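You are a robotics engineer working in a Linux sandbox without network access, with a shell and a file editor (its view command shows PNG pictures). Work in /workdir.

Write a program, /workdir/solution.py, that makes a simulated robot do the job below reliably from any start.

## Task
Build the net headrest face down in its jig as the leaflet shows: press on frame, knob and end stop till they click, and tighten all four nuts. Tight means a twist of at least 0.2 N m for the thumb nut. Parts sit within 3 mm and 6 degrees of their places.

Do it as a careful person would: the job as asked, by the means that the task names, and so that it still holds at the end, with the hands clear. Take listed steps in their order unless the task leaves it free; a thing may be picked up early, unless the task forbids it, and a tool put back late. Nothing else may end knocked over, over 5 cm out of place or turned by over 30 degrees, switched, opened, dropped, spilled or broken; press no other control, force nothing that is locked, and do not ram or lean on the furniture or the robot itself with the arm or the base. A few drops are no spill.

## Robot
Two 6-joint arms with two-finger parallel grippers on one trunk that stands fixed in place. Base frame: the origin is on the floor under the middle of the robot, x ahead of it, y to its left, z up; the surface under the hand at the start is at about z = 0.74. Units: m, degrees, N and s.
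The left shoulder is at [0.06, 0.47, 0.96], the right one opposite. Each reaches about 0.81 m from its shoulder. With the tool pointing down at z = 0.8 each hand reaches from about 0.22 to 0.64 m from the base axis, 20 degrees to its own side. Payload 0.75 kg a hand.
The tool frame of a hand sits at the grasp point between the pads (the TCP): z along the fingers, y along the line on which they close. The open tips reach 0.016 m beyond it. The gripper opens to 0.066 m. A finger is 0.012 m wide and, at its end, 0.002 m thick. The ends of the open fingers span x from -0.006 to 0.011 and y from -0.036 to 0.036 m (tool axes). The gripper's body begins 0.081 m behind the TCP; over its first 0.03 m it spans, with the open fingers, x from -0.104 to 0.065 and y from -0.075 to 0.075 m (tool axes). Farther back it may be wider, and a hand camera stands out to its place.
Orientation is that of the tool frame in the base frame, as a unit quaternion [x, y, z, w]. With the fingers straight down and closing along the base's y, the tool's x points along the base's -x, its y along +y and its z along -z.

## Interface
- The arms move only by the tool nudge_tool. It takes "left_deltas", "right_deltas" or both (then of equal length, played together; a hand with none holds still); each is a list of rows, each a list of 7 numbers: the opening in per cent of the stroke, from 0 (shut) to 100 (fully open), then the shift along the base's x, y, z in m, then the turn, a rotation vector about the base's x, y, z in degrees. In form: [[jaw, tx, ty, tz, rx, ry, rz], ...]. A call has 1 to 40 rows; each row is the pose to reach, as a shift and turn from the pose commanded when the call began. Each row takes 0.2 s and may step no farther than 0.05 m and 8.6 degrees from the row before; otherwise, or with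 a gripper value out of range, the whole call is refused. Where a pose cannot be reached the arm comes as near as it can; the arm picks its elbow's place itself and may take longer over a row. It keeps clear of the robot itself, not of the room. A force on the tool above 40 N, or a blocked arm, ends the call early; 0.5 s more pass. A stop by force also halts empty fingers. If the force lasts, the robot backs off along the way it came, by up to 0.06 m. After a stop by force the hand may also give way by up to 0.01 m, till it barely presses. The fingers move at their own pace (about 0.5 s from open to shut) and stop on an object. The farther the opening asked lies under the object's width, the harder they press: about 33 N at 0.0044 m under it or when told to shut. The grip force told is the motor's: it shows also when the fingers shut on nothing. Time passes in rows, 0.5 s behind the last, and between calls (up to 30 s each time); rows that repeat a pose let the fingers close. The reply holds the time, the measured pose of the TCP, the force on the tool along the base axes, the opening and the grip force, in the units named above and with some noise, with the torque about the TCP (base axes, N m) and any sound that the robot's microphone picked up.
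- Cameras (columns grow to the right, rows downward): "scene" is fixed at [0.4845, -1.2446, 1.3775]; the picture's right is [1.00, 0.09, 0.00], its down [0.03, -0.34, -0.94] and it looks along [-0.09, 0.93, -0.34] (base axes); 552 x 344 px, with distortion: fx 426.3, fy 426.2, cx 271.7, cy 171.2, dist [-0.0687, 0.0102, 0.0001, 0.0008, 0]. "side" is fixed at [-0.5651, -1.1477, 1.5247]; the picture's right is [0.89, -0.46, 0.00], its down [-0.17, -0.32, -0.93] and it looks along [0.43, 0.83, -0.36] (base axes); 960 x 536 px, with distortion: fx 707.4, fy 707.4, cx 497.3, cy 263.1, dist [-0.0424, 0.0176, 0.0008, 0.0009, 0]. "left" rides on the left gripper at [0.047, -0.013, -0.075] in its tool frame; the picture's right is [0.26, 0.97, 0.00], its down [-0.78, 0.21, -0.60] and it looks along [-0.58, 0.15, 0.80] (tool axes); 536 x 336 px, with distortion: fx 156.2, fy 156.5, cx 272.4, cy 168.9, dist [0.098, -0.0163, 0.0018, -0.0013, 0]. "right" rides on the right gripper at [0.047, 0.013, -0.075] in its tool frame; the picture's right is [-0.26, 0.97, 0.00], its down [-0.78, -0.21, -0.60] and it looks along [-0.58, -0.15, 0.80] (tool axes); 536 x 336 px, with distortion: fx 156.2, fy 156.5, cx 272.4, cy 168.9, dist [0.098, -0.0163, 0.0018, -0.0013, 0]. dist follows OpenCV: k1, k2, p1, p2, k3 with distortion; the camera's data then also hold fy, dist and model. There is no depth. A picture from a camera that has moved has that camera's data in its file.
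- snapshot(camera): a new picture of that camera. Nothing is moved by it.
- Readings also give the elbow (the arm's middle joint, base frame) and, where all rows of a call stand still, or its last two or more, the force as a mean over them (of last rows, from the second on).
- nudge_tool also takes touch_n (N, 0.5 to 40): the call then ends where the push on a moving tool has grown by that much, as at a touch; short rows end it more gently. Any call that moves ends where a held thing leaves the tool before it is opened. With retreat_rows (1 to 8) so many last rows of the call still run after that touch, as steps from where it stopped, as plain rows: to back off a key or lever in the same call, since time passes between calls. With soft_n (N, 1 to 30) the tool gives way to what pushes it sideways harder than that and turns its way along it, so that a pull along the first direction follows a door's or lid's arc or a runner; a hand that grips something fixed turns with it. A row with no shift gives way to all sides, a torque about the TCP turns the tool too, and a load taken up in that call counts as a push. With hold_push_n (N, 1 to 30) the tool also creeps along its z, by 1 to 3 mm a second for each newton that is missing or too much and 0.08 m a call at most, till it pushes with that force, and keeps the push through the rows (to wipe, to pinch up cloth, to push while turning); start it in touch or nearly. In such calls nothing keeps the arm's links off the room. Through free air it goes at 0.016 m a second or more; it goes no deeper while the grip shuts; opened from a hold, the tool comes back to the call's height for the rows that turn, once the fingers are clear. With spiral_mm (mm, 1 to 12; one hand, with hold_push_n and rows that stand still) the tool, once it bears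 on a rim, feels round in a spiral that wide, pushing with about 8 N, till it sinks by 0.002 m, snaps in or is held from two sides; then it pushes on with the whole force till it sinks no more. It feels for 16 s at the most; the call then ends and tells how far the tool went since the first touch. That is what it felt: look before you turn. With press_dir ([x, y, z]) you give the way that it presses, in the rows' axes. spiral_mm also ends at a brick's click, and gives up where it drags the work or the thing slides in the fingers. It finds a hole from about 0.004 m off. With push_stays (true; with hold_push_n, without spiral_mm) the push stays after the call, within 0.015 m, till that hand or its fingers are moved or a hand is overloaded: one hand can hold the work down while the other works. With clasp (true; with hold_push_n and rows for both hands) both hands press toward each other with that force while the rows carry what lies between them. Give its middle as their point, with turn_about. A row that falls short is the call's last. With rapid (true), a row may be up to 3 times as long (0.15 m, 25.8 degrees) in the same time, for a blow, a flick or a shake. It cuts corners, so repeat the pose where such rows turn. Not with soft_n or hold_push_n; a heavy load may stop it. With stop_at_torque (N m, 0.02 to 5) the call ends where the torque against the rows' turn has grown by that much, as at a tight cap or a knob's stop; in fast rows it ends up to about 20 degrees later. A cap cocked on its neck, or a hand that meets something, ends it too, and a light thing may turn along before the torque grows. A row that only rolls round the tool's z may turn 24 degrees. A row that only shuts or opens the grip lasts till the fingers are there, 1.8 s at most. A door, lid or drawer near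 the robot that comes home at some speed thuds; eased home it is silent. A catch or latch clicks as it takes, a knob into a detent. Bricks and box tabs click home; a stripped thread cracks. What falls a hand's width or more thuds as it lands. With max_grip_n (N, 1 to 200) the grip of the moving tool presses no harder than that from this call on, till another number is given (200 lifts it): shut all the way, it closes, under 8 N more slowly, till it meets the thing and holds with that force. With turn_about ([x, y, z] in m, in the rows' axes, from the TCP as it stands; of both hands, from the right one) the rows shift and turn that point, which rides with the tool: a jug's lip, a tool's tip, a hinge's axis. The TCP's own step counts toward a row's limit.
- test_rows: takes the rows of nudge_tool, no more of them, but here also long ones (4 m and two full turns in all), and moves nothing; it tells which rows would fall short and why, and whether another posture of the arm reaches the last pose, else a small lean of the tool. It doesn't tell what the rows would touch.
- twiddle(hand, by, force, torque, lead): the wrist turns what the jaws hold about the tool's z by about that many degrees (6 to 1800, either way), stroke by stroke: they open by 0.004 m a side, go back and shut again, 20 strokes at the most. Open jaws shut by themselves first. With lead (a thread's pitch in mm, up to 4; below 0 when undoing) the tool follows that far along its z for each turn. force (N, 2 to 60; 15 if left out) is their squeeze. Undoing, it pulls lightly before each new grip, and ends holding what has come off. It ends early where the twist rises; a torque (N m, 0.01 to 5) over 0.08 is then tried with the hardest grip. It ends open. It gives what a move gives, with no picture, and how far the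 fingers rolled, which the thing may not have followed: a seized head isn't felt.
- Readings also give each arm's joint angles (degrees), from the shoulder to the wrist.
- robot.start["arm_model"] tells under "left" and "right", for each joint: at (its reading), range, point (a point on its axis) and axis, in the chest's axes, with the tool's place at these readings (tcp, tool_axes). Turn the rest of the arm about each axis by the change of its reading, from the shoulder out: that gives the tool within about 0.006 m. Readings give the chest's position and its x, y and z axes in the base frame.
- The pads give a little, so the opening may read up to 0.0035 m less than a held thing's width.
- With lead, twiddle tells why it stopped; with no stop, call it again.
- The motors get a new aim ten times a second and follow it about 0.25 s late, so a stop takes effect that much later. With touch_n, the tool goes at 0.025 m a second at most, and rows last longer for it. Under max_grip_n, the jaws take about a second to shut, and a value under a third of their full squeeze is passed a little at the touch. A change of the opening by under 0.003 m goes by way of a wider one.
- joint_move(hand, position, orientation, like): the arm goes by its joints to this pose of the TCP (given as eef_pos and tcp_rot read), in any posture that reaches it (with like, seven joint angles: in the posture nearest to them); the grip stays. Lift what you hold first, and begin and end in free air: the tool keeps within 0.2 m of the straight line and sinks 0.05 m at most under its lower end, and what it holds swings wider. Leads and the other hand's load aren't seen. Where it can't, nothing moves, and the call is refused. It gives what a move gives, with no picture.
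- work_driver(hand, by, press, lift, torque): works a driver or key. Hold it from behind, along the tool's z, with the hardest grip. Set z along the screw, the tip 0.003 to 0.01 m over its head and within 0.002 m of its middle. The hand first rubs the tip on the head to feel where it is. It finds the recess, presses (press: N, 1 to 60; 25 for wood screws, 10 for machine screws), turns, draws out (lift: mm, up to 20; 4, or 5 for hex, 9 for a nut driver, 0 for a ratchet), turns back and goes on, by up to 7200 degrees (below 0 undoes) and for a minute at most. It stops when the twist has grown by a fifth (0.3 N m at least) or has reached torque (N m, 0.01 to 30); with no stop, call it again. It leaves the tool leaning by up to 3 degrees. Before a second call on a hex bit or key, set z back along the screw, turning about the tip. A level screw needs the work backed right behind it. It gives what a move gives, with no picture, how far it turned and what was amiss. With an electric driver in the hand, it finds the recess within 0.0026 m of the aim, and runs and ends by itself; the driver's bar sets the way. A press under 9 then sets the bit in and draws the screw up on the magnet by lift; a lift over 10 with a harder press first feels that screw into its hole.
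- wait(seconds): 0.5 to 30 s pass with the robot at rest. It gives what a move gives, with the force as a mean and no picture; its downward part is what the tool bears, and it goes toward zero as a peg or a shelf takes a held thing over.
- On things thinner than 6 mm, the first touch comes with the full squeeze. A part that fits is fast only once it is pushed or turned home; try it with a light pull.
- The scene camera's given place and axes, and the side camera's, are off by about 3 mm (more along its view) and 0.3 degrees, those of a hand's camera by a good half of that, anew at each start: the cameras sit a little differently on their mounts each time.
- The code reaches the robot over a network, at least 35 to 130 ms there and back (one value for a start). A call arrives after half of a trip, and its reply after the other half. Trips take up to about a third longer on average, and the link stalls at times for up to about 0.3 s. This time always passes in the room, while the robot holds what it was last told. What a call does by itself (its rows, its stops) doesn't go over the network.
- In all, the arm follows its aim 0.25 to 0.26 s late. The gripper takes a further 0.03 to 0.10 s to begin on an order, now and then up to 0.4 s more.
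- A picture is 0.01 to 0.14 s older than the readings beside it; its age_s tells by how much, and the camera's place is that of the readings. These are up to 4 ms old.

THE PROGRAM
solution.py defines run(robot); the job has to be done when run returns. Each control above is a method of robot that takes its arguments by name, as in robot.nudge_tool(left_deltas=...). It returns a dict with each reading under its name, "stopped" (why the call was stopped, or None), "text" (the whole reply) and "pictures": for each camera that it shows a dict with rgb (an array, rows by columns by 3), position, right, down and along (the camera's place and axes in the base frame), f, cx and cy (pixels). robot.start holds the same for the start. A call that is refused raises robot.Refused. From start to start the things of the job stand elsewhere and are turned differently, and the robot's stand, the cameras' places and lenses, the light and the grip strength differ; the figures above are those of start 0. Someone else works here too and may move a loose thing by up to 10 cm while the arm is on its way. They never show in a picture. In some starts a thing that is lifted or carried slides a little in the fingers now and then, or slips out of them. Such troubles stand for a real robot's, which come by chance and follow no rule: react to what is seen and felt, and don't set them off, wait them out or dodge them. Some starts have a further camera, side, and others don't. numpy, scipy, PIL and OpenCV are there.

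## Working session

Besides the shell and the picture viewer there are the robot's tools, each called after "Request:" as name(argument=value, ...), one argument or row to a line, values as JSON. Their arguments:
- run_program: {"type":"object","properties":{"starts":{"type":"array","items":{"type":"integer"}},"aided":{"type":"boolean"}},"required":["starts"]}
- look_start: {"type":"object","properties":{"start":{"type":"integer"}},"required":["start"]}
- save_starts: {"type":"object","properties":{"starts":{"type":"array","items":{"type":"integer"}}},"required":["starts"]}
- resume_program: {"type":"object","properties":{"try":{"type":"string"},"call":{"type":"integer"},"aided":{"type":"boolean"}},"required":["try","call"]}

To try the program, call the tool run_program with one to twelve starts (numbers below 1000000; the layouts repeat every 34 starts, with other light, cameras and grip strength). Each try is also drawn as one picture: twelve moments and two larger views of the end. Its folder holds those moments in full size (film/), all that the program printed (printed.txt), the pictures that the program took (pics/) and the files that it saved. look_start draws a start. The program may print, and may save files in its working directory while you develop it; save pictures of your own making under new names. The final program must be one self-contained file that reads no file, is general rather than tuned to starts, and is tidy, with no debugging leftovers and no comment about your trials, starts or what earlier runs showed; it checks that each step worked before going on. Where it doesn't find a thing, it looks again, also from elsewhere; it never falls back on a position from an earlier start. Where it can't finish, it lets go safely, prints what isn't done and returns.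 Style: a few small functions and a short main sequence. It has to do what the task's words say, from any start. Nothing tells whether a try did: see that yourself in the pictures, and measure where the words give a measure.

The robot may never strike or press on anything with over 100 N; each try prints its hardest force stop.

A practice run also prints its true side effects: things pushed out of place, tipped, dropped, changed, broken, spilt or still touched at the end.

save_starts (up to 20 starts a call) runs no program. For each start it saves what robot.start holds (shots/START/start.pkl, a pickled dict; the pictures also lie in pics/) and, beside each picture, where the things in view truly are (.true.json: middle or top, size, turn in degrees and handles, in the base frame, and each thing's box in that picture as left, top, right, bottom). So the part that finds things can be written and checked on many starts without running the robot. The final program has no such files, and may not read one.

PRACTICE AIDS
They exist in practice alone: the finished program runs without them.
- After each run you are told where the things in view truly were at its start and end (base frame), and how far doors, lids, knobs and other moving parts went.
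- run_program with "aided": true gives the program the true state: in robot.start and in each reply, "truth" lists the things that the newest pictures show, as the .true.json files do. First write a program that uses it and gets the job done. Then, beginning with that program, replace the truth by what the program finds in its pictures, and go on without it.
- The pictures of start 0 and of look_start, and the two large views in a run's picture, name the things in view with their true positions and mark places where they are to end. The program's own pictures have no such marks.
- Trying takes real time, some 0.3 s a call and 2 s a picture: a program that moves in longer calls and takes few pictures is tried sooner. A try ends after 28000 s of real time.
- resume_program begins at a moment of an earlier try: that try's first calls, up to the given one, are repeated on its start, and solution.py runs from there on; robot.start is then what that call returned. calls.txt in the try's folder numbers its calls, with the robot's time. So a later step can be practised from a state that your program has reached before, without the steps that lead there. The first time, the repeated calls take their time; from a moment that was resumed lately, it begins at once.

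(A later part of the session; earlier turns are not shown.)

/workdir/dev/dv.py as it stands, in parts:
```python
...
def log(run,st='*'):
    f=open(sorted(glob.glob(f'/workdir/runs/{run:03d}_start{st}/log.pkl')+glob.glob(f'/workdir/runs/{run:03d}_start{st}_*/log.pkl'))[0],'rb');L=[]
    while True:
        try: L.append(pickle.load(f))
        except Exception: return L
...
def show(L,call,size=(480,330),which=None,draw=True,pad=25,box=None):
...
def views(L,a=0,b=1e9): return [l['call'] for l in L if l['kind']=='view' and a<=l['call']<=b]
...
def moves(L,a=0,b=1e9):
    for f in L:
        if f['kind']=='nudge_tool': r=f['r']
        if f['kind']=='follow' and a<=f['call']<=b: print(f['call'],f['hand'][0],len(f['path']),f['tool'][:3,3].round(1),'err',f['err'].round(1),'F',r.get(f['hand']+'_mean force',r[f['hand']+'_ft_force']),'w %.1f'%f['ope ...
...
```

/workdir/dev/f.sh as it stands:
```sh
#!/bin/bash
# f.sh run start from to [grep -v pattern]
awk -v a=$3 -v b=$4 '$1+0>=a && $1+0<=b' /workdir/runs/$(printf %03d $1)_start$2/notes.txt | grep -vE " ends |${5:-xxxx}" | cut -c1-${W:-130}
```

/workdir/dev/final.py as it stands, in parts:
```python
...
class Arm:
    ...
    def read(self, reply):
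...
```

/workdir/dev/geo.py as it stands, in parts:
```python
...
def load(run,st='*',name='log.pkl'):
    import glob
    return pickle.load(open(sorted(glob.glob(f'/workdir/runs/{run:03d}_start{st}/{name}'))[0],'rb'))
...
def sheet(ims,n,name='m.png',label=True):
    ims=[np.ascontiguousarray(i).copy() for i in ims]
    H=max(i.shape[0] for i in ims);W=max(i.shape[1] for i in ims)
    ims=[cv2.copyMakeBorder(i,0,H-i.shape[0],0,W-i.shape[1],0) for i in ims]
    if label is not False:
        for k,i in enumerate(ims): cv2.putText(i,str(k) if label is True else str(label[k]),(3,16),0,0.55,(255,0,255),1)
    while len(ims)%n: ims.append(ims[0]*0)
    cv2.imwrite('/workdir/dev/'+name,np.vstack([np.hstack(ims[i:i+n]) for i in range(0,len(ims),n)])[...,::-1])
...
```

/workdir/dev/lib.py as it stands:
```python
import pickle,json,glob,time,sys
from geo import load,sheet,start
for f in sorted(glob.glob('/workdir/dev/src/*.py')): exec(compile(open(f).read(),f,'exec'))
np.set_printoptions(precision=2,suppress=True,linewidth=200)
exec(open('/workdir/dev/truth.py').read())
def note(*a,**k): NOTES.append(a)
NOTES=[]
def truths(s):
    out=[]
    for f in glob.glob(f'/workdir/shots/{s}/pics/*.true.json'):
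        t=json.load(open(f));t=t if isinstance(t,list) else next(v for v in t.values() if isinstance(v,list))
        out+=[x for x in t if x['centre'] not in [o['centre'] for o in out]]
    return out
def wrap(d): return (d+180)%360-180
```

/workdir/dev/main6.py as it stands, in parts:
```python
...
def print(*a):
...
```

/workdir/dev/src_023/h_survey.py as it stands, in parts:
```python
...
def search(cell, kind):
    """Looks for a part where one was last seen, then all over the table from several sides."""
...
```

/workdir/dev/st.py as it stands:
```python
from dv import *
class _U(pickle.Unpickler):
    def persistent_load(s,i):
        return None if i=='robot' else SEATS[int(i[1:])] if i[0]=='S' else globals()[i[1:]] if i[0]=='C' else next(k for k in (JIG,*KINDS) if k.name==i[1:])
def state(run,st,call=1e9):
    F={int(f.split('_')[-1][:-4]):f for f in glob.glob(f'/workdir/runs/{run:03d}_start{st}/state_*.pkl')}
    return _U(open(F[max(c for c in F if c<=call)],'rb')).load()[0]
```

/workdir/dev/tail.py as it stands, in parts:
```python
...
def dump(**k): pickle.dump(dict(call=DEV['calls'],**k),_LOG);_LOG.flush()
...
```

Request:
run_program(
  starts=[68,69,72,76,78,79,83,84,86,92,95,101],
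  aided=true,
)

```text
start 68: the program ran to its end; ended at 2113 s after 827 calls; force stops 0; side effects: none; picture: runs/029_start68/film.png
truly, at the start (base frame, m): net panel middle [0.517, 0.246, 0.751], turned 175.0 degrees; neck cushion middle [0.587, -0.334, 0.751], turned 6.0 degrees; tilt pawl middle [0.453, -0.32, 0.747], turned -170.0 degrees; collar saddle middle [0.567, -0.22, 0.77], turned -177.0 degrees; lift pawl middle [0.375, -0.315, 0.746], turned -100.0 degrees; headrest post middle [0.483, -0.425, 0.752], turned -90.0 degrees; collar cover middle [0.34, -0.241, 0.746], turned 6.0 degrees; pivot liner middle [0.299, -0.144, 0.748], turned 83.0 degrees; pivot clamp middle [0.401, 0.102, 0.747], turned -97.0 degrees; pivot liner middle [0.28, -0.098, 0.748], turned -54.0 degrees; pivot clamp middle [0.349, 0.095, 0.746], turned -94.0 degrees; headrest frame middle [0.55, 0.426, 0.769], turned 170.0 degrees; coat knob middle [0.309, 0.165, 0.754], turned 44.0 degrees; end stop middle [0.325, -0.395, 0.747], turned 102.0 degrees; thumb nut middle [0.272, 0.11, 0.747], turned 143.0 degrees; thumb nut middle [0.404, -0.111, 0.747], turned 82.0 degrees
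truly, at the end (base frame, m): net panel middle [0.53, -0.03, 0.761], turned -91.0 degrees; tilt pawl middle [0.508, -0.03, 0.79], turned -91.0 degrees; collar saddle middle [0.38, -0.031, 0.826], turned 89.0 degrees; lift pawl middle [0.379, -0.031, 0.81], turned 89.0 degrees; headrest post middle [0.398, -0.031, 0.813], turned -90.0 degrees; collar cover middle [0.381, -0.031, 0.839], turned 89.0 degrees; pivot liner middle [0.488, -0.07, 0.791], turned -90.0 degrees; pivot clamp middle [0.488, 0.022, 0.805], turned 89.0 degrees; pivot liner middle [0.488, 0.01, 0.791], turned -90.0 degrees; pivot clamp middle [0.488, -0.083, 0.805], turned -89.0 degrees; headrest frame middle [0.53, -0.03, 0.795], turned -90.0 degrees; coat knob middle [0.438, -0.031, 0.846], turned -16.0 degrees; thumb nut middle [0.38, -0.071, 0.852], turned -146.0 degrees; thumb nut middle [0.381, 0.009, 0.852], turned -62.0 degrees; thumb nut middle [0.488, 0.034, 0.819], turned 85.0 degrees; thumb nut middle [0.488, -0.094, 0.819], turned 37.0 degrees
826 2107s ALL DONE

start 69: the program ran to its end; ended at 2772 s after 1005 calls; force stops 1, the hardest at 46 N; side effects: none; picture: runs/029_start69/film.png
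truly, at the start (base frame, m): net panel middle [0.513, 0.188, 0.751], turned -178.0 degrees; neck cushion middle [0.506, -0.34, 0.751], turned -2.0 degrees; tilt pawl middle [0.318, -0.426, 0.747], turned -80.0 degrees; collar saddle middle [0.523, -0.256, 0.77], turned 13.0 degrees; lift pawl middle [0.356, -0.323, 0.746], turned -87.0 degrees; headrest post middle [0.483, -0.425, 0.752], turned -90.0 degrees; collar cover middle [0.39, -0.236, 0.746], turned 177.0 degrees; pivot liner middle [0.643, -0.237, 0.748], turned 107.0 degrees; pivot clamp middle [0.316, 0.103, 0.746], turned 69.0 degrees; pivot liner middle [0.265, -0.111, 0.748], turned 63.0 degrees; pivot clamp middle [0.28, -0.223, 0.746], turned -147.0 degrees; headrest frame middle [0.593, 0.408, 0.769], turned 24.0 degrees; coat knob middle [0.276, 0.255, 0.754], turned 124.0 degrees; end stop middle [0.281, -0.339, 0.747], turned -32.0 degrees; thumb nut middle [0.359, 0.293, 0.747], turned -16.0 degrees; thumb nut middle [0.312, -0.046, 0.747], turned -173.0 degrees
truly, at the end (base frame, m): net panel middle [0.531, -0.031, 0.761], turned -90.0 degrees; neck cushion middle [0.504, -0.032, 0.763], turned -90.0 degrees; tilt pawl middle [0.51, -0.031, 0.79], turned 90.0 degrees; collar saddle middle [0.38, -0.031, 0.826], turned 90.0 degrees; lift pawl middle [0.379, -0.031, 0.81], turned 89.0 degrees; headrest post middle [0.398, -0.031, 0.813], turned -90.0 degrees; collar cover middle [0.381, -0.03, 0.839], turned 90.0 degrees; pivot liner middle [0.488, 0.009, 0.791], turned 90.0 degrees; pivot clamp middle [0.488, 0.022, 0.805], turned 89.0 degrees; pivot liner middle [0.489, -0.07, 0.791], turned -90.0 degrees; pivot clamp middle [0.489, -0.084, 0.805], turned -89.0 degrees; headrest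 frame middle [0.531, -0.031, 0.795], turned -90.0 degrees; coat knob middle [0.276, 0.255, 0.754], turned 124.0 degrees; end stop middle [0.281, -0.339, 0.747], turned -32.0 degrees; thumb nut middle [0.565, 0.002, 0.765], turned -78.0 degrees; thumb nut middle [0.465, -0.323, 0.747], turned 37.0 degrees
182 548s TROUBLE the cushion doesn't sit right
698 1688s TROUBLE the thumb nut doesn't sit right
723 1798s TROUBLE the left arm was held up (stopped in row 2 (left hand): the force on the tool passed its limit a
733 1830s TROUBLE the fingers missed the thumb nut
759 1946s TROUBLE the fingers missed the thumb nut
785 2066s TROUBLE the fingers missed the thumb nut
905 2462s TROUBLE the thumb nut isn't to be seen
1005 2772s TROUBLE the thumb nut isn't to be seen
1005 2772s 'dev stop'

start 72: the program ran to its end; ended at 2281 s after 924 calls; force stops 0; side effects: none; picture: runs/029_start72/film.png
truly, at the start (base frame, m): net panel middle [0.52, 0.385, 0.751], turned 2.0 degrees; neck cushion middle [0.574, -0.159, 0.751], turned 3.0 degrees; tilt pawl middle [0.387, -0.329, 0.747], turned -78.0 degrees; collar saddle middle [0.649, -0.093, 0.77], turned 1.0 degrees; lift pawl middle [0.38, -0.156, 0.746], turned -87.0 degrees; headrest post middle [0.533, -0.275, 0.752], turned -90.0 degrees; collar cover middle [0.426, -0.095, 0.746], turned -5.0 degrees; pivot liner middle [0.423, 0.024, 0.748], turned 15.0 degrees; pivot clamp middle [0.346, 0.059, 0.746], turned -85.0 degrees; pivot liner middle [0.318, -0.352, 0.748], turned 49.0 degrees; pivot clamp middle [0.446, 0.28, 0.746], turned -107.0 degrees; headrest frame middle [0.519, 0.594, 0.769], turned -3.0 degrees; coat knob middle [0.382, 0.237, 0.754], turned 78.0 degrees; end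 stop middle [0.455, -0.184, 0.747], turned 16.0 degrees; thumb nut middle [0.328, 0.204, 0.747], turned -167.0 degrees; thumb nut middle [0.303, -0.158, 0.747], turned -92.0 degrees
truly, at the end (base frame, m): net panel middle [0.581, 0.12, 0.761], turned -90.0 degrees; neck cushion middle [0.553, 0.12, 0.763], turned -90.0 degrees; tilt pawl middle [0.559, 0.12, 0.79], turned 89.0 degrees; collar saddle middle [0.43, 0.121, 0.826], turned 90.0 degrees; lift pawl middle [0.43, 0.121, 0.81], turned -91.0 degrees; headrest post middle [0.448, 0.121, 0.813], turned -91.0 degrees; collar cover middle [0.431, 0.121, 0.839], turned 90.0 degrees; pivot liner middle [0.538, 0.08, 0.791], turned -91.0 degrees; pivot clamp middle [0.539, 0.172, 0.805], turned 89.0 degrees; pivot liner middle [0.539, 0.16, 0.791], turned -91.0 degrees; pivot clamp middle [0.538, 0.068, 0.805], turned -90.0 degrees; headrest frame middle [0.581, 0.12, 0.795], turned -90.0 degrees; coat knob middle [0.488, 0.12, 0.846], turned 56.0 degrees; end stop middle [0.36, 0.122, 0.84], turned 76.0 degrees; thumb nut middle [0.43, 0.081, 0.852], turned 80.0 degrees; thumb nut middle [0.43, 0.161, 0.852], turned 153.0 degrees
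300 694s TROUBLE the lift pawl isn't where it was
923 2274s ALL DONE

start 76: the program ran to its end; ended at 3506 s after 1325 calls; force stops 0; side effects: none; picture: runs/029_start76/film.png
truly, at the start (base frame, m): net panel middle [0.491, 0.261, 0.751], turned -3.0 degrees; neck cushion middle [0.639, -0.269, 0.751], turned -168.0 degrees; tilt pawl middle [0.518, -0.284, 0.747], turned -166.0 degrees; collar saddle middle [0.575, -0.172, 0.771], turned -3.0 degrees; lift pawl middle [0.428, -0.272, 0.746], turned 61.0 degrees; headrest post middle [0.533, -0.375, 0.752], turned -90.0 degrees; collar cover middle [0.418, -0.176, 0.746], turned 19.0 degrees; pivot liner middle [0.37, -0.035, 0.748], turned -93.0 degrees; pivot clamp middle [0.441, -0.095, 0.746], turned 72.0 degrees; pivot liner middle [0.459, 0.152, 0.748], turned -77.0 degrees; pivot clamp middle [0.39, 0.143, 0.746], turned -19.0 degrees; headrest frame middle [0.568, 0.438, 0.769], turned 10.0 degrees; coat knob middle [0.37, 0.07, 0.754], turned -76.0 degrees; end stop middle [0.391, -0.421, 0.747], turned 164.0 degrees; thumb nut middle [0.319, 0.164, 0.747], turned -175.0 degrees; thumb nut middle [0.316, -0.127, 0.747], turned -154.0 degrees
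truly, at the end (base frame, m): net panel middle [0.58, 0.02, 0.761], turned -90.0 degrees; neck cushion middle [0.552, 0.019, 0.763], turned -91.0 degrees; tilt pawl middle [0.558, 0.019, 0.792], turned 89.0 degrees; collar saddle middle [0.43, 0.02, 0.826], turned 90.0 degrees; lift pawl middle [0.43, 0.02, 0.81], turned -91.0 degrees; headrest post middle [0.448, 0.02, 0.813], turned -91.0 degrees; collar cover middle [0.43, 0.019, 0.839], turned 89.0 degrees; pivot liner middle [0.539, 0.06, 0.791], turned 89.0 degrees; pivot clamp middle [0.537, -0.032, 0.805], turned -91.0 degrees; pivot liner middle [0.538, -0.02, 0.791], turned -91.0 degrees; pivot clamp middle [0.539, 0.072, 0.805], turned 88.0 degrees; headrest frame middle [0.58, 0.02, 0.795], turned -90.0 degrees; coat knob middle [0.488, 0.019, 0.846], turned -97.0 degrees; end stop middle [0.36, 0.022, 0.84], turned 103.0 degrees; thumb nut middle [0.539, 0.084, 0.819], turned 16.0 degrees; thumb nut middle [0.538, -0.044, 0.819], turned 50.0 degrees
198 502s TROUBLE the tilt pawl doesn't sit right
294 769s TROUBLE the liner doesn't sit right
318 878s TROUBLE the fingers missed the liner
503 1313s TROUBLE the post doesn't sit right
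581 1550s TROUBLE the right arm was held up (stopped in row 7 (right hand): the held thing left the tool; the comm
873 2240s TROUBLE the thumb nut doesn't sit right
1324 3500s ALL DONE

start 78: the program ran to its end; ended at 2179 s after 899 calls; force stops 0; side effects: none; picture: runs/029_start78/film.png
truly, at the start (base frame, m): net panel middle [0.619, 0.29, 0.751], turned -2.0 degrees; neck cushion middle [0.59, -0.272, 0.751], turned 2.0 degrees; tilt pawl middle [0.301, -0.091, 0.747], turned 133.0 degrees; collar saddle middle [0.607, -0.197, 0.77], turned 159.0 degrees; lift pawl middle [0.361, -0.194, 0.746], turned -26.0 degrees; headrest post middle [0.533, -0.375, 0.752], turned -90.0 degrees; collar cover middle [0.429, -0.237, 0.746], turned -91.0 degrees; pivot liner middle [0.356, -0.312, 0.748], turned -108.0 degrees; pivot clamp middle [0.472, 0.192, 0.746], turned 15.0 degrees; pivot liner middle [0.348, 0.032, 0.748], turned -90.0 degrees; pivot clamp middle [0.379, 0.236, 0.746], turned 55.0 degrees; headrest frame middle [0.508, 0.449, 0.769], turned 3.0 degrees; coat knob middle [0.305, 0.369, 0.754], turned 136.0 degrees; end stop middle [0.469, -0.464, 0.747], turned -40.0 degrees; thumb nut middle [0.381, -0.083, 0.747], turned -99.0 degrees; thumb nut middle [0.441, -0.124, 0.747], turned 104.0 degrees
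truly, at the end (base frame, m): net panel middle [0.58, 0.019, 0.761], turned -91.0 degrees; neck cushion middle [0.552, 0.019, 0.763], turned 89.0 degrees; tilt pawl middle [0.558, 0.019, 0.79], turned 89.0 degrees; collar saddle middle [0.43, 0.02, 0.826], turned -91.0 degrees; lift pawl middle [0.43, 0.02, 0.81], turned 89.0 degrees; headrest post middle [0.448, 0.02, 0.813], turned -91.0 degrees; collar cover middle [0.43, 0.02, 0.839], turned 89.0 degrees; pivot liner middle [0.538, -0.021, 0.791], turned 89.0 degrees; pivot clamp middle [0.538, 0.072, 0.805], turned 90.0 degrees; pivot liner middle [0.539, 0.059, 0.791], turned -90.0 degrees; pivot clamp middle [0.538, -0.032, 0.805], turned -90.0 degrees; headrest frame middle [0.58, 0.019, 0.795], turned -91.0 degrees; coat knob middle [0.488, 0.019, 0.846], turned 15.0 degrees; end stop middle [0.36, 0.021, 0.84], turned -40.0 degrees; thumb nut middle [0.537, -0.044, 0.819], turned -99.0 degrees; thumb nut middle [0.43, -0.02, 0.852], turned -126.0 degrees
264 619s TROUBLE the lift pawl isn't where it was
898 2172s ALL DONE

start 79: the program ran to its end; ended at 2956 s after 1125 calls; force stops 0; side effects: none; picture: runs/029_start79/film.png
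truly, at the start (base frame, m): net panel middle [0.41, 0.3, 0.751], turned -2.0 degrees; neck cushion middle [0.53, -0.231, 0.751], turned 177.0 degrees; tilt pawl middle [0.373, -0.175, 0.747], turned 27.0 degrees; collar saddle middle [0.526, -0.132, 0.771], turned -11.0 degrees; lift pawl middle [0.26, -0.333, 0.746], turned 152.0 degrees; headrest post middle [0.433, -0.325, 0.752], turned -90.0 degrees; collar cover middle [0.26, -0.097, 0.746], turned 5.0 degrees; pivot liner middle [0.324, -0.174, 0.748], turned 85.0 degrees; pivot clamp middle [0.338, 0.175, 0.747], turned -94.0 degrees; pivot liner middle [0.418, -0.126, 0.748], turned 36.0 degrees; pivot clamp middle [0.236, 0.286, 0.746], turned 146.0 degrees; headrest frame middle [0.425, 0.462, 0.769], turned 4.0 degrees; coat knob middle [0.243, 0.057, 0.754], turned 121.0 degrees; end stop middle [0.276, -0.234, 0.747], turned 168.0 degrees; thumb nut middle [0.286, 0.194, 0.747], turned -74.0 degrees; thumb nut middle [0.248, -0.024, 0.747], turned -64.0 degrees
truly, at the end (base frame, m): net panel middle [0.48, 0.069, 0.761], turned -90.0 degrees; neck cushion middle [0.453, 0.069, 0.763], turned 90.0 degrees; collar saddle middle [0.33, 0.071, 0.826], turned 89.0 degrees; lift pawl middle [0.331, 0.07, 0.81], turned -91.0 degrees; headrest post middle [0.348, 0.07, 0.813], turned -91.0 degrees; collar cover middle [0.331, 0.07, 0.839], turned -91.0 degrees; pivot liner middle [0.438, 0.029, 0.791], turned -91.0 degrees; pivot clamp middle [0.438, 0.017, 0.805], turned -90.0 degrees; pivot liner middle [0.439, 0.109, 0.791], turned -90.0 degrees; pivot clamp middle [0.439, 0.122, 0.805], turned 89.0 degrees; headrest frame middle [0.48, 0.069, 0.795], turned -90.0 degrees; coat knob middle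 [0.388, 0.069, 0.846], turned -39.0 degrees; thumb nut middle [0.331, 0.111, 0.852], turned 96.0 degrees; thumb nut middle [0.33, 0.031, 0.852], turned -68.0 degrees; thumb nut middle [0.438, 0.005, 0.819], turned 151.0 degrees; chair leg middle [0.251, -0.75, 0.759], turned 90.0 degrees
129 347s TROUBLE the cushion doesn't sit right
203 589s TROUBLE the cushion doesn't sit right
274 800s TROUBLE the cushion doesn't sit right
467 1289s TROUBLE the liner isn't where it was
1124 2949s ALL DONE

start 83: the program ran to its end; ended at 2127 s after 879 calls; force stops 0; side effects: none; picture: runs/029_start83/film.png
truly, at the start (base frame, m): net panel middle [0.503, 0.196, 0.751], turned 3.0 degrees; neck cushion middle [0.394, -0.546, 0.751], turned -156.0 degrees; tilt pawl middle [0.33, -0.397, 0.747], turned 33.0 degrees; collar saddle middle [0.589, -0.255, 0.77], turned -179.0 degrees; lift pawl middle [0.357, -0.291, 0.746], turned 172.0 degrees; headrest post middle [0.483, -0.425, 0.752], turned -90.0 degrees; collar cover middle [0.453, -0.275, 0.746], turned 82.0 degrees; pivot liner middle [0.339, -0.207, 0.748], turned 101.0 degrees; pivot clamp middle [0.321, -0.095, 0.746], turned 144.0 degrees; pivot liner middle [0.439, -0.183, 0.748], turned -115.0 degrees; pivot clamp middle [0.358, 0.094, 0.746], turned 172.0 degrees; headrest frame middle [0.469, 0.448, 0.769], turned -59.0 degrees; coat knob middle [0.29, 0.19, 0.754], turned 7.0 degrees; end stop middle [0.379, -0.131, 0.747], turned -40.0 degrees; thumb nut middle [0.314, 0.029, 0.747], turned -108.0 degrees; thumb nut middle [0.283, -0.351, 0.747], turned -77.0 degrees
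truly, at the end (base frame, m): net panel middle [0.53, -0.03, 0.761], turned -90.0 degrees; neck cushion middle [0.502, -0.03, 0.763], turned 89.0 degrees; tilt pawl middle [0.509, -0.031, 0.79], turned -90.0 degrees; collar saddle middle [0.38, -0.03, 0.826], turned -91.0 degrees; lift pawl middle [0.38, -0.03, 0.81], turned -91.0 degrees; headrest post middle [0.397, -0.03, 0.813], turned -91.0 degrees; collar cover middle [0.38, -0.029, 0.839], turned -92.0 degrees; pivot liner middle [0.488, 0.01, 0.791], turned -91.0 degrees; pivot clamp middle [0.488, 0.023, 0.805], turned 88.0 degrees; pivot liner middle [0.487, -0.07, 0.791], turned -90.0 degrees; pivot clamp middle [0.488, -0.083, 0.805], turned -89.0 degrees; headrest frame middle [0.53, -0.03, 0.795], turned -90.0 degrees; coat knob middle [0.438, -0.03, 0.846], turned -52.0 degrees; end stop middle [0.31, -0.029, 0.84], turned -80.0 degrees; thumb nut middle [0.38, 0.01, 0.852], turned -78.0 degrees; thumb nut middle [0.38, -0.07, 0.852], turned -111.0 degrees
349 725s TROUBLE the clamp doesn't go into its place
878 2121s ALL DONE

start 84: the program ran to its end; ended at 1961 s after 789 calls; force stops 0; side effects: none; picture: runs/029_start84/film.png
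truly, at the start (base frame, m): net panel middle [0.43, 0.328, 0.751], turned 1.0 degrees; neck cushion middle [0.402, -0.224, 0.751], turned 174.0 degrees; collar saddle middle [0.56, -0.154, 0.77], turned -47.0 degrees; lift pawl middle [0.275, -0.4, 0.746], turned -56.0 degrees; headrest post middle [0.433, -0.325, 0.752], turned -90.0 degrees; collar cover middle [0.348, -0.117, 0.746], turned -60.0 degrees; pivot clamp middle [0.365, 0.167, 0.746], turned 160.0 degrees; pivot liner middle [0.273, 0.082, 0.748], turned 165.0 degrees; pivot clamp middle [0.244, 0.181, 0.746], turned 43.0 degrees; headrest frame middle [0.404, 0.533, 0.769], turned 162.0 degrees; coat knob middle [0.303, -0.023, 0.754], turned -7.0 degrees; end stop middle [0.251, -0.114, 0.747], turned 75.0 degrees; thumb nut middle [0.262, -0.162, 0.747], turned -111.0 degrees; thumb nut middle [0.243, 0.341, 0.747], turned -6.0 degrees; thumb nut middle [0.253, -0.333, 0.747], turned -178.0 degrees; leaflet middle [0.731, 0.092, 0.873], turned -91.0 degrees
truly, at the end (base frame, m): net panel middle [0.481, 0.069, 0.761], turned -90.0 degrees; neck cushion middle [0.453, 0.07, 0.763], turned 90.0 degrees; collar saddle middle [0.33, 0.07, 0.826], turned 90.0 degrees; lift pawl middle [0.331, 0.07, 0.81], turned 90.0 degrees; headrest post middle [0.348, 0.07, 0.813], turned -90.0 degrees; collar cover middle [0.331, 0.069, 0.839], turned 89.0 degrees; pivot liner middle [0.438, 0.11, 0.791], turned 90.0 degrees; pivot clamp middle [0.438, 0.122, 0.805], turned 89.0 degrees; pivot liner middle [0.438, 0.029, 0.791], turned -90.0 degrees; pivot clamp middle [0.438, 0.017, 0.805], turned -90.0 degrees; headrest frame middle [0.481, 0.069, 0.795], turned -90.0 degrees; coat knob middle [0.388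, 0.07, 0.846], turned -29.0 degrees; thumb nut middle [0.33, 0.11, 0.852], turned -19.0 degrees; thumb nut middle [0.33, 0.03, 0.852], turned 26.0 degrees; thumb nut middle [0.438, 0.005, 0.819], turned 8.0 degrees; chair leg middle [0.251, -0.75, 0.759], turned 90.0 degrees
167 406s TROUBLE the liner isn't where it was
788 1954s ALL DONE

start 86: the program ran to its end; ended at 2416 s after 1019 calls; force stops 0; side effects: none; picture: runs/029_start86/film.png
truly, at the start (base frame, m): net panel middle [0.58, 0.34, 0.751], turned -176.0 degrees; neck cushion middle [0.636, -0.245, 0.751], turned 0.0 degrees; tilt pawl middle [0.467, -0.443, 0.747], turned 156.0 degrees; collar saddle middle [0.658, -0.149, 0.77], turned -85.0 degrees; lift pawl middle [0.372, -0.317, 0.746], turned 17.0 degrees; headrest post middle [0.533, -0.325, 0.752], turned -90.0 degrees; collar cover middle [0.37, -0.146, 0.746], turned 175.0 degrees; pivot liner middle [0.483, -0.159, 0.748], turned -116.0 degrees; pivot clamp middle [0.341, 0.324, 0.746], turned -31.0 degrees; pivot liner middle [0.332, -0.211, 0.748], turned 80.0 degrees; pivot clamp middle [0.337, 0.129, 0.746], turned 98.0 degrees; headrest frame middle [0.598, 0.551, 0.769], turned -1.0 degrees; coat knob middle [0.403, 0.304, 0.754], turned -13.0 degrees; end stop middle [0.406, -0.237, 0.747], turned -34.0 degrees; thumb nut middle [0.459, 0.229, 0.747], turned -73.0 degrees; thumb nut middle [0.436, -0.083, 0.747], turned 22.0 degrees
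truly, at the end (base frame, m): net panel middle [0.58, 0.069, 0.761], turned -91.0 degrees; neck cushion middle [0.552, 0.07, 0.763], turned 89.0 degrees; tilt pawl middle [0.559, 0.069, 0.79], turned -91.0 degrees; collar saddle middle [0.43, 0.069, 0.827], turned -90.0 degrees; lift pawl middle [0.429, 0.07, 0.81], turned 90.0 degrees; headrest post middle [0.448, 0.069, 0.813], turned -91.0 degrees; collar cover middle [0.43, 0.07, 0.839], turned -90.0 degrees; pivot liner middle [0.538, 0.029, 0.791], turned 89.0 degrees; pivot clamp middle [0.538, 0.016, 0.805], turned -92.0 degrees; pivot liner middle [0.539, 0.109, 0.791], turned 90.0 degrees; pivot clamp middle [0.539, 0.122, 0.805], turned 89.0 degrees; headrest frame middle [0.58, 0.069, 0.795], turned -91.0 degrees; coat knob middle [0.488, 0.068, 0.846], turned -34.0 degrees; end stop middle [0.36, 0.07, 0.84], turned -75.0 degrees; thumb nut middle [0.538, 0.006, 0.819], turned -9.0 degrees; thumb nut middle [0.43, 0.029, 0.852], turned 119.0 degrees
1018 2410s ALL DONE

start 92: the program ran to its end; ended at 2040 s after 826 calls; force stops 0; side effects: none; picture: runs/029_start92/film.png
truly, at the start (base frame, m): net panel middle [0.473, 0.312, 0.751], turned -5.0 degrees; neck cushion middle [0.456, -0.223, 0.751], turned 6.0 degrees; tilt pawl middle [0.228, -0.16, 0.747], turned 60.0 degrees; collar saddle middle [0.544, -0.141, 0.771], turned -12.0 degrees; lift pawl middle [0.392, -0.441, 0.746], turned 78.0 degrees; headrest post middle [0.433, -0.325, 0.752], turned -90.0 degrees; collar cover middle [0.338, -0.14, 0.746], turned -164.0 degrees; pivot liner middle [0.24, -0.227, 0.748], turned 32.0 degrees; pivot clamp middle [0.593, 0.072, 0.746], turned -70.0 degrees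; pivot liner middle [0.3, -0.024, 0.748], turned 10.0 degrees; pivot clamp middle [0.249, 0.075, 0.746], turned 57.0 degrees; headrest frame middle [0.49, 0.52, 0.769], turned 13.0 degrees; coat knob middle [0.259, 0.369, 0.754], turned 28.0 degrees; end stop middle [0.253, -0.334, 0.747], turned -131.0 degrees; thumb nut middle [0.32, 0.206, 0.747], turned 62.0 degrees; thumb nut middle [0.276, -0.071, 0.747], turned 76.0 degrees
truly, at the end (base frame, m): net panel middle [0.48, 0.071, 0.761], turned -90.0 degrees; neck cushion middle [0.452, 0.071, 0.763], turned 89.0 degrees; tilt pawl middle [0.458, 0.071, 0.79], turned 89.0 degrees; collar saddle middle [0.33, 0.07, 0.826], turned 90.0 degrees; lift pawl middle [0.331, 0.07, 0.81], turned -90.0 degrees; headrest post middle [0.347, 0.07, 0.813], turned -90.0 degrees; collar cover middle [0.331, 0.07, 0.839], turned -90.0 degrees; pivot liner middle [0.438, 0.031, 0.791], turned -90.0 degrees; pivot clamp middle [0.438, 0.124, 0.805], turned 88.0 degrees; pivot liner middle [0.438, 0.111, 0.791], turned 90.0 degrees; pivot clamp middle [0.438, 0.018, 0.805], turned -92.0 degrees; headrest frame middle [0.48, 0.071, 0.795], turned -90.0 degrees; coat knob middle [0.388, 0.07, 0.846], turned -170.0 degrees; end stop middle [0.26, 0.07, 0.84], turned 89.0 degrees; thumb nut middle [0.438, 0.007, 0.819], turned 109.0 degrees; thumb nut middle [0.33, 0.03, 0.852], turned -145.0 degrees
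825 2033s ALL DONE

start 95: the program ran to its end; ended at 2685 s after 1057 calls; force stops 0; side effects: none; picture: runs/029_start95/film.png
truly, at the start (base frame, m): net panel middle [0.533, 0.165, 0.751], turned 0.0 degrees; neck cushion middle [0.611, -0.357, 0.751], turned 7.0 degrees; tilt pawl middle [0.452, -0.329, 0.747], turned 102.0 degrees; collar saddle middle [0.545, -0.285, 0.771], turned 10.0 degrees; lift pawl middle [0.37, -0.311, 0.746], turned -72.0 degrees; headrest post middle [0.533, -0.475, 0.752], turned -90.0 degrees; collar cover middle [0.396, -0.207, 0.746], turned -115.0 degrees; pivot liner middle [0.314, -0.387, 0.748], turned 167.0 degrees; pivot clamp middle [0.344, -0.02, 0.746], turned 125.0 degrees; pivot liner middle [0.657, -0.259, 0.748], turned 24.0 degrees; pivot clamp middle [0.442, 0.059, 0.746], turned -158.0 degrees; headrest frame middle [0.457, 0.38, 0.769], turned -97.0 degrees; coat knob middle [0.335, 0.357, 0.754], turned -95.0 degrees; end stop middle [0.443, -0.564, 0.747], turned 94.0 degrees; thumb nut middle [0.354, 0.153, 0.747], turned -135.0 degrees; thumb nut middle [0.402, 0.002, 0.747], turned -100.0 degrees
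truly, at the end (base frame, m): net panel middle [0.58, -0.081, 0.761], turned -90.0 degrees; neck cushion middle [0.551, -0.081, 0.763], turned 91.0 degrees; tilt pawl middle [0.559, -0.081, 0.79], turned -91.0 degrees; collar saddle middle [0.43, -0.081, 0.826], turned 90.0 degrees; lift pawl middle [0.429, -0.081, 0.81], turned 90.0 degrees; headrest post middle [0.447, -0.081, 0.813], turned -91.0 degrees; collar cover middle [0.43, -0.08, 0.839], turned 89.0 degrees; pivot liner middle [0.537, -0.121, 0.791], turned 89.0 degrees; pivot clamp middle [0.538, -0.028, 0.805], turned 88.0 degrees; pivot liner middle [0.538, -0.04, 0.791], turned 89.0 degrees; pivot clamp middle [0.537, -0.133, 0.805], turned -90.0 degrees; headrest frame middle [0.58, -0.081, 0.795], turned -91.0 degrees; coat knob middle [0.488, -0.082, 0.846], turned 164.0 degrees; end stop middle [0.36, -0.08, 0.84], turned -126.0 degrees; thumb nut middle [0.538, -0.016, 0.819], turned 71.0 degrees; thumb nut middle [0.43, -0.041, 0.852], turned -138.0 degrees
516 1210s TROUBLE the clamp has slid too far in the fingers
1056 2680s ALL DONE

start 101: the program ran to its end; ended at 2112 s after 841 calls; force stops 0; side effects: none; picture: runs/029_start101/film.png
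truly, at the start (base frame, m): net panel middle [0.449, 0.249, 0.751], turned -2.0 degrees; neck cushion middle [0.496, -0.271, 0.751], turned 4.0 degrees; tilt pawl middle [0.245, -0.184, 0.747], turned 35.0 degrees; collar saddle middle [0.515, -0.194, 0.771], turned -3.0 degrees; lift pawl middle [0.34, -0.286, 0.746], turned -95.0 degrees; headrest post middle [0.433, -0.375, 0.752], turned -90.0 degrees; collar cover middle [0.34, -0.205, 0.746], turned -9.0 degrees; pivot liner middle [0.243, -0.393, 0.748], turned 95.0 degrees; pivot clamp middle [0.289, -0.091, 0.746], turned -16.0 degrees; pivot clamp middle [0.288, 0.144, 0.747], turned -74.0 degrees; headrest frame middle [0.37, 0.463, 0.769], turned -32.0 degrees; coat knob middle [0.28, 0.299, 0.754], turned -22.0 degrees; end stop middle [0.283, -0.365, 0.747], turned -178.0 degrees; thumb nut middle [0.212, -0.108, 0.747], turned -18.0 degrees; thumb nut middle [0.23, 0.134, 0.747], turned -24.0 degrees; thumb nut middle [0.226, 0.266, 0.747], turned -83.0 degrees
truly, at the end (base frame, m): net panel middle [0.48, 0.021, 0.761], turned -91.0 degrees; neck cushion middle [0.452, 0.02, 0.763], turned 90.0 degrees; tilt pawl middle [0.459, 0.021, 0.79], turned -90.0 degrees; collar saddle middle [0.33, 0.02, 0.826], turned 89.0 degrees; headrest post middle [0.347, 0.02, 0.813], turned -90.0 degrees; collar cover middle [0.331, 0.019, 0.839], turned 89.0 degrees; pivot liner middle [0.438, -0.019, 0.791], turned -90.0 degrees; pivot clamp middle [0.438, -0.032, 0.805], turned -90.0 degrees; pivot liner middle [0.438, 0.061, 0.791], turned 90.0 degrees; pivot clamp middle [0.438, 0.073, 0.805], turned 88.0 degrees; headrest frame middle [0.48, 0.021, 0.795], turned -91.0 degrees; coat knob middle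 [0.388, 0.02, 0.846], turned 151.0 degrees; thumb nut middle [0.33, -0.02, 0.852], turned 93.0 degrees; thumb nut middle [0.437, -0.043, 0.819], turned -21.0 degrees; thumb nut middle [0.331, 0.06, 0.852], turned 35.0 degrees
239 541s TROUBLE the left arm was held up (None)
792 2012s TROUBLE the knob isn't where it was
840 2106s ALL DONE
```

```bash
cd /workdir/dev; cp -r src src_029; W=150 ./f.sh 29 69 670 790 "seen|held \[|at grip"; grep -h "tilt pawl" -A0 ../runs/029_start76/notes.txt | head
```

```text
676 1628s width 24.20 26.00 [-0.2 0.6 0.5 0.0 0.2 0.1]
685 1646s in [0.0 0.0] [-0.3 0.6 6.2 0.4 0.1 0.1] 12
687 1648s down [0.8 -0.3 7.3 -0.5 -0.5 0.2] 5 0
690 1652s rest [0.9 -0.1 -3.2 -0.4 0.4 -0.0] 0.05
698 1688s rest [-0.0 -0.0 3.2 -0.3 -2.3 0.0] 0.06
698 1688s TROUBLE the thumb nut doesn't sit right
698 1688s truth [36.0 62.0 25.0] 180.00 90 [10.0 41.0]
698 1688s truth [-65.0 -293.0 7.0] 127.00 0 [0.0 14.0]
698 1688s == step 13 thumb nut cpu 189
706 1720s fallen thumb nut 109:1.10-0.06 71:1.04-0.18 [38.5 61.7 25.6]
714 1760s fallen thumb nut 97:1.08-0.05 84:1.05-0.21 [36.4 61.0 25.3]
714 1760s found fallen thumb nut 1.08 [36.1 60.9 25.2] 97.45
714 1760s truth [36.0 62.0 25.0] 180.00 90 [10.0 41.0]
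714 1760s truth [-65.0 -293.0 7.0] 127.00 0 [0.0 14.0]
714 1760s plan thumb nut left 54.66 [-8.9 -2.5 20.2] [10.0 6.7 123.4] [-10.4 308.3 0.0]
722 1797s REPLY nudge_tool stopped in row 2 (left hand): the force on the tool passed its limit at 46 N (the readings are from after the stop); the co
723 1798s TROUBLE the left arm was held up (stopped in row 2 (left hand): the force on the tool passed its limit a
723 1798s truth [36.0 62.0 25.0] 180.00 90 [10.0 41.0]
723 1798s truth [-65.0 -293.0 7.0] 127.00 0 [0.0 14.0]
723 1798s truth [-255.0 381.0 7.0] 12.00 0 [0.0 14.0]
723 1798s == step 13 thumb nut cpu 223
725 1801s plan thumb nut left 55.08 [-8.9 -2.5 20.2] [10.0 6.7 123.4] [-93.6 196.6 0.0]
733 1830s width 0.00 27.50 [3.2 -8.0 18.7 -3.0 -1.1 1.3]
733 1830s TROUBLE the fingers missed the thumb nut
733 1830s truth [35.0 60.0 25.0] 178.00 90 [9.0 41.0]
733 1830s truth [-65.0 -293.0 7.0] 127.00 0 [0.0 14.0]
733 1830s truth [-255.0 381.0 7.0] 12.00 0 [0.0 14.0]
733 1830s == step 13 thumb nut cpu 242
743 1867s fallen thumb nut 97:1.15-0.05 84:1.11-0.22 [35.8 45.7 25.0]
751 1906s fallen thumb nut 101:1.06-0.05 80:1.00-0.21 [35.9 45.9 25.5]
751 1906s found fallen thumb nut 1.06 [35.9 45.8 25.5] 100.90
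751 1906s truth [35.0 47.0 25.0] 168.00 90 [9.0 41.0]
751 1906s truth [-65.0 -293.0 7.0] 127.00 0 [0.0 14.0]
751 1906s plan thumb nut left 22.54 [-16.5 0.0 13.0] [-0.0 0.0 105.0] [40.8 357.3 12.6]
759 1946s width 0.00 24.00 [3.3 1.0 12.7 -0.5 -0.4 0.5]
759 1946s TROUBLE the fingers missed the thumb nut
759 1946s truth [35.0 47.0 25.0] 168.00 90 [9.0 41.0]
759 1946s truth [-65.0 -293.0 7.0] 127.00 0 [0.0 14.0]
759 1946s == step 13 thumb nut cpu 277
769 1986s fallen thumb nut 98:1.31-0.05 82:1.27-0.21 [35.1 47.4 26.7]
777 2028s fallen thumb nut 97:1.15-0.05 83:1.16-0.20 [35.3 46.6 25.3]
777 2028s found fallen thumb nut 1.15 [35.2 46.5 25.2] 96.79
777 2028s truth [35.0 47.0 25.0] 169.00 90 [9.0 41.0]
777 2028s truth [-65.0 -293.0 7.0] 127.00 0 [0.0 14.0]
777 2028s plan thumb nut left 20.04 [17.3 -0.0 10.1] [-0.0 0.0 -105.0] [53.7 362.4 12.6]
785 2066s width 0.00 24.00 [1.4 -4.2 10.9 -0.7 -0.5 -0.1]
785 2066s TROUBLE the fingers missed the thumb nut
785 2066s truth [35.0 47.0 25.0] 169.00 90 [9.0 41.0]
785 2066s truth [-65.0 -293.0 7.0] 127.00 0 [0.0 14.0]
785 2066s truth [-255.0 381.0 7.0] 12.00 0 [0.0 14.0]
785 2066s == step 13 thumb nut cpu 312
74 198s found tilt pawl 1.54 [-61.7 -304.7] 103.04
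--
148 387s == step 3 tilt pawl cpu 52
148 387s plan tilt pawl right 0.00 [3.2 0.0 21.6] [-0.0 0.0 -172.0] [-209.8 -111.7 0.0]
--
164 423s plan tilt pawl left 7.09 [8.9 -1.2 22.4] [-0.0 8.0 -140.0] [-21.3 0.0 43.3]
--
198 502s TROUBLE the tilt pawl doesn't sit right
--
198 502s == step 3 tilt pawl cpu 62
```

```bash
cd /workdir/dev; cat > e.py <<'E'
from st import *
L=log(29,69);moves(L,683,690)
for l in L:
    if l['kind']=='follow' and 686<=l['call']<=689: print(l['tool'][:3,1].round(2),l['tool'][:3,2].round(2),l['trim'].round(2))
    if l['kind']=='nudge_tool' and l['call'] in (688,689): print([x for x in l['r']['text'].split('\n') if not x.startswith(('left','right','chest'))],np.round(list(l['args'].values())[0],4)[:3])
I=[show(L,c,(400,280),draw=False,box=(150,60,400,260)) for c in (684,687,690)]
L=log(29,76);V=views(L,850,866);print(V);moves(L,856,866)
I+=[show(L,c,(400,280),draw=False,box=(150,60,400,260)) for c in V[-3:]]
sheet(I,3)
E
python e.py;  W=150 ./f.sh 29 76 855 900 "seen|held \[|at grip|truth"
```

```text
683 l 2 [-42.6  63.1 110.7] err [-1.2 -0.3 -1.3 -0.1  0.  -0. ] F [-8.1, 8.8, -0.4] w 24.2
685 l 3 [-41.6  63.5 103.9] err [-0.2  0.5  1.2  0.4  0.1  0.1] F [-6.4, 7.1, 2.7] w 24.2
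686 l 1 [-40.4  62.7 104.6] err [ 1.2 -0.8  1.9 -0.2 -0.1  0. ] F [14.6, -14.9, -1.2] w 24.2
689 l 5 [-38.5  61.3 156.4] err [ 1.  -0.7  7.5 -0.5 -0.5  0.2] F [-0.7, 1.4, -2.4] w 32.4
[-0.35 -0.94  0.  ] [ 0.15 -0.05 -0.99] [-0.06  0.25 -0.96 -0.03  0.56  0.22]
['clock: 1649.4'] [[48.57  0.   -0.   -0.01  0.42  0.29 -0.  ]
 [48.57  0.   -0.   -0.01  0.42  0.29 -0.  ]
 [48.57  0.   -0.   -0.01  0.42  0.29 -0.  ]]
['clock: 1651.7'] [[48.57  0.   -0.    0.03 -1.13 -1.06 -0.12]
 [48.57  0.   -0.    0.03 -1.17 -1.02 -0.16]
 [48.57  0.   -0.    0.04 -1.19 -1.   -0.21]]
[-0.34 -0.94  0.01] [ 0.16 -0.07 -0.98] [-0.06  0.25 -0.96 -0.03  0.56  0.22]
[853, 855, 857, 859, 862, 865]
856 l 2 [-40.4  65.1 123.2] err [ 2.1 -1.1  2.7 -0.3 -0.9 -0. ] F [-1.1, 1.1, 1.0] w 24.3
858 l 2 [-42.8  66.5 113.2] err [-0.4  0.1  0.5 -0.3 -0.2 -0. ] F [1.1, -1.1, 2.4] w 24.3
860 l 4 [-42.2  66.8 103.9] err [ 0.1  0.   1.4 -0.2 -0.   0.5] F [1.4, -0.8, 7.7] w 24.3
861 l 1 [-42.2  66.6 104. ] err [ 0.  -0.2  1.5  0.1  0.   0.1] F [-9.7, 6.9, 3.0] w 24.3
864 l 5 [-42.3  66.4 145.7] err [-0.1 -0.2  0.7  0.1 -0.  -0.2] F [0.5, -1.1, -4.8] w 32.3
866 l 28 [-309.4  450.8  302.4] err [0.1 1.  0.8 0.4 0.7 0.3] F [5.5, -0.3, 3.3] w 32.3
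860 2201s in [0.0 0.0] [0.1 -0.1 6.4 -0.2 -0.0 0.5] 12
862 2203s down [0.2 -0.1 6.8 -0.2 -0.1 0.3] 5 0
865 2207s rest [0.7 -0.3 1.9 -0.0 -0.3 0.0] 0.12
873 2240s rest [0.9 1.5 -0.6 0.8 1.0 -0.0] 0.10
873 2240s TROUBLE the thumb nut doesn't sit right
873 2240s == step 13 thumb nut cpu 332
881 2272s fallen thumb nut 1:1.22-0.00 179:1.24+0.06 [-43.2 36.4 76.8]
889 2308s fallen thumb nut 178:1.15+0.10 2:1.16-0.00 [-43.0 36.1 77.7]
889 2308s found fallen thumb nut 1.15 [-43.0 36.2 77.7] 178.13
889 2308s plan thumb nut left 2.47 [9.2 0.0 -4.3] [-0.0 0.0 -45.0] [-204.4 439.0 12.6]
897 2336s width 24.20 25.00 [1.0 0.6 0.0 0.2 -0.4 0.0]
```

View /workdir/dev/m.png

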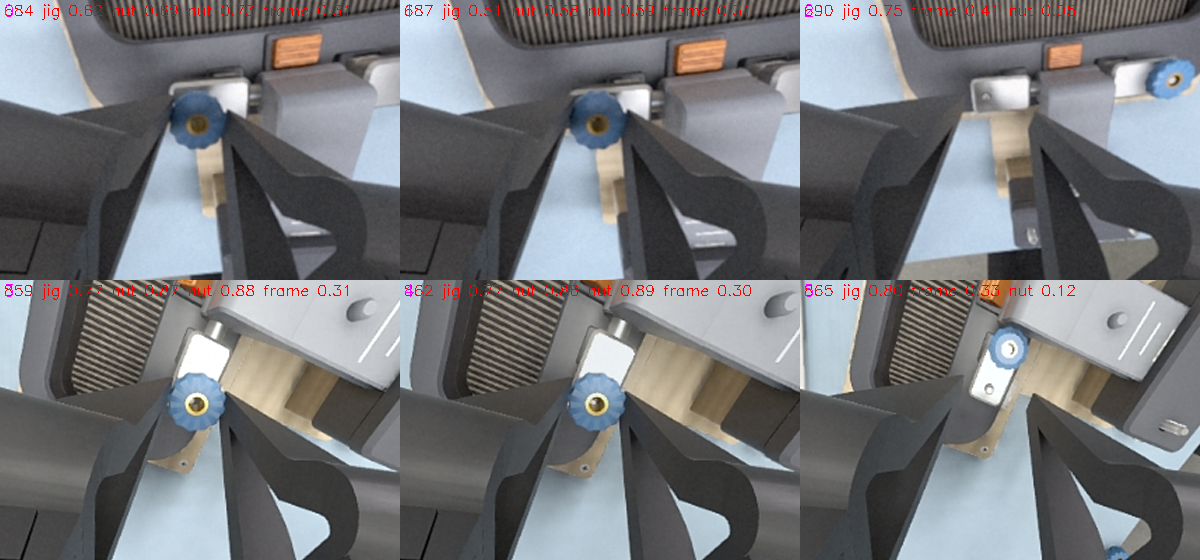

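```bash
cd /workdir/dev; cat > rel.py <<'E'
from dv import *
import re,os
O=[]
for d in sorted(glob.glob('/workdir/runs/%s_start*'%sys.argv[1])):
    run,st=int(d.split('/')[-1][:3]),d.split('start')[-1]
    if not os.path.exists(d+'/log.pkl'): continue
    L=[l for l in log(run,st) if l['kind'] in('follow','nudge_tool')];N=open(d+'/notes.txt').read()
    C={l['call']:l for l in L if l['kind']=='nudge_tool'};F=[l for l in L if l['kind']=='follow']
    for a,b in zip(F,F[1:]):
        if a['held'] and not b['held'] and b['call']-1 in C and a['call'] in C and b['call'] in C:
            h=a['hand'];m=re.search(r'\n%d \S+ rest \[(.*?)\] (\S+)'%(b['call']+1),N);dn=re.search(r'\n%d \S+ down \[(.*?)\]'%(a['call']+1),N)
            if not(m and dn): continue
            r0,r1,r2=(C[c]['r'] for c in (a['call'],b['call']-1,b['call']));T=a['tool'][:3,:3]
            P=lambda r:np.array(r[h+'_eef_pos'])*1e3
            bad=bool(re.search(r'\n(%s) \S+ TROUBLE.*sit right'%'|'.join(str(b['call']+k) for k in range(1,14)),N))
            O.append(dict(run=run,st=st,call=b['call'],kind=a['held'],bad=bad,share=float(m[2]),down=np.array(dn[1].split(),float),d1=P(r1)-P(r0),d2=P(r2)-P(r0),T=T,w=[r[h+'_width']*1e3 for r in (r0,r1,r2)],dt=r1['clock']-r0['clock'],F=r0[h+'_ft_force']))
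pickle.dump(O,open('rel.pkl','wb'))
E
python rel.py "02[5679]"; cat > e.py <<'E'
from dv import *
np.set_printoptions(precision=1)
O=pickle.load(open('rel.pkl','rb'))
print(collections.Counter((o['kind']) for o in O if o['bad']),len(O))
f=lambda o:np.r_[o['down'][:3],o['d1']@o['T'][:,1],o['d1'][2],o['d2']@o['T'][:,1],o['d2'][2],o['w'],o['F'][2]]
for o in O:
    if o['bad']: print(o['run'],o['st'],o['call'],o['kind'],f(o),o['T'][2].round(2))
G=np.array([f(o) for o in O if o['kind']=='thumb nut' and not o['bad']]);print(len(G));print(np.percentile(G,[0,10,50,90,100],axis=0))
E
python e.py
```

```text
Counter({'thumb nut': 4, 'cushion': 4, 'tilt pawl': 2, 'clamp': 2, 'liner': 1, 'post': 1}) 465
26 55 294 tilt pawl [ 0.1 -1.   2.1  1.8  2.2 -0.7 40.8 22.9 31.  31.   2. ] [ 0.8 -0.  -0.6]
26 55 1758 thumb nut [ 5.3 -1.4  9.  -1.8  6.8 -2.1 48.  24.5 32.5 32.5  3.6] [ 0.3  0.  -1. ]
26 56 441 clamp [ 0.1  0.5 -0.8  1.2  0.   1.3 52.3 25.4 33.5 33.5 11.2] [ 0.4 -0.  -0.9]
26 56 514 clamp [ 0.2  0.4 -1.2  0.6  2.3 -0.5 42.1 25.4 33.5 33.5  6.1] [ 0.4 -0.  -0.9]
26 65 532 thumb nut [ 2.  -0.1  8.6  0.2  0.   1.  42.1 24.4 32.3 32.3  4.4] [ 0.2  0.  -1. ]
29 69 174 cushion [ 2.  -0.4  5.2  3.   0.6  3.  41.3 26.9 34.7 34.7  2.1] [ 0.4  0.  -0.9]
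29 69 689 thumb nut [ 0.8 -0.3  7.3  0.4  4.4  0.8 52.  24.2 32.4 32.4 -1.2] [ 0.2  0.  -1. ]
29 76 189 tilt pawl [-2.3 -0.4  2.9  0.8  0.6  6.8 40.4 22.9 30.9 30.9 -4.1] [ 0.6  0.1 -0.8]
29 76 286 liner [ 1.6  1.7  2.6  1.4  2.5  8.5 43.3 23.3 31.4 31.4  1.7] [ 0.4  0.1 -0.9]
29 76 495 post [-4.2  9.4 -1.2  0.2 -2.   6.9 37.8 44.  52.  52.  10.8] [-0.3  0.1 -0.9]
29 76 864 thumb nut [ 0.2 -0.1  6.8 -0.   0.9 -0.3 41.7 24.3 32.3 32.3  3. ] [ 0.3 -0.  -1. ]
29 79 121 cushion [ 0.7  0.1  4.2  2.3  2.1  3.2 42.4 27.  34.8 35.   2.1] [ 0.5  0.  -0.8]
29 79 194 cushion [-0.1  0.7  7.8 -0.2  0.1 -0.8 39.5 27.  35.  35.  -2.2] [-0. -0. -1.]
29 79 265 cushion [ 1.9 -1.3  7.  -0.1  0.4 -0.7 41.5 27.  35.  35.   0.9] [-0. -0. -1.]
108
[[-2.1 -1.   1.7 -2.2 -2.6 -3.  38.4 24.1 32.1 32.1 -6.2]
 [-0.8 -0.5  5.  -0.7 -0.5 -1.5 39.4 24.2 32.2 32.2 -4.5]
 [-0.2  0.   5.9 -0.1  0.3 -0.1 41.5 24.6 32.5 32.5 -0.8]
 [ 0.8  0.6  6.7  0.5  2.6  1.3 45.7 24.8 32.8 32.8  5.2]
 [ 1.4  2.5  7.6  1.4  6.9  2.2 49.8 25.1 33.1 33.1 10.9]]
```

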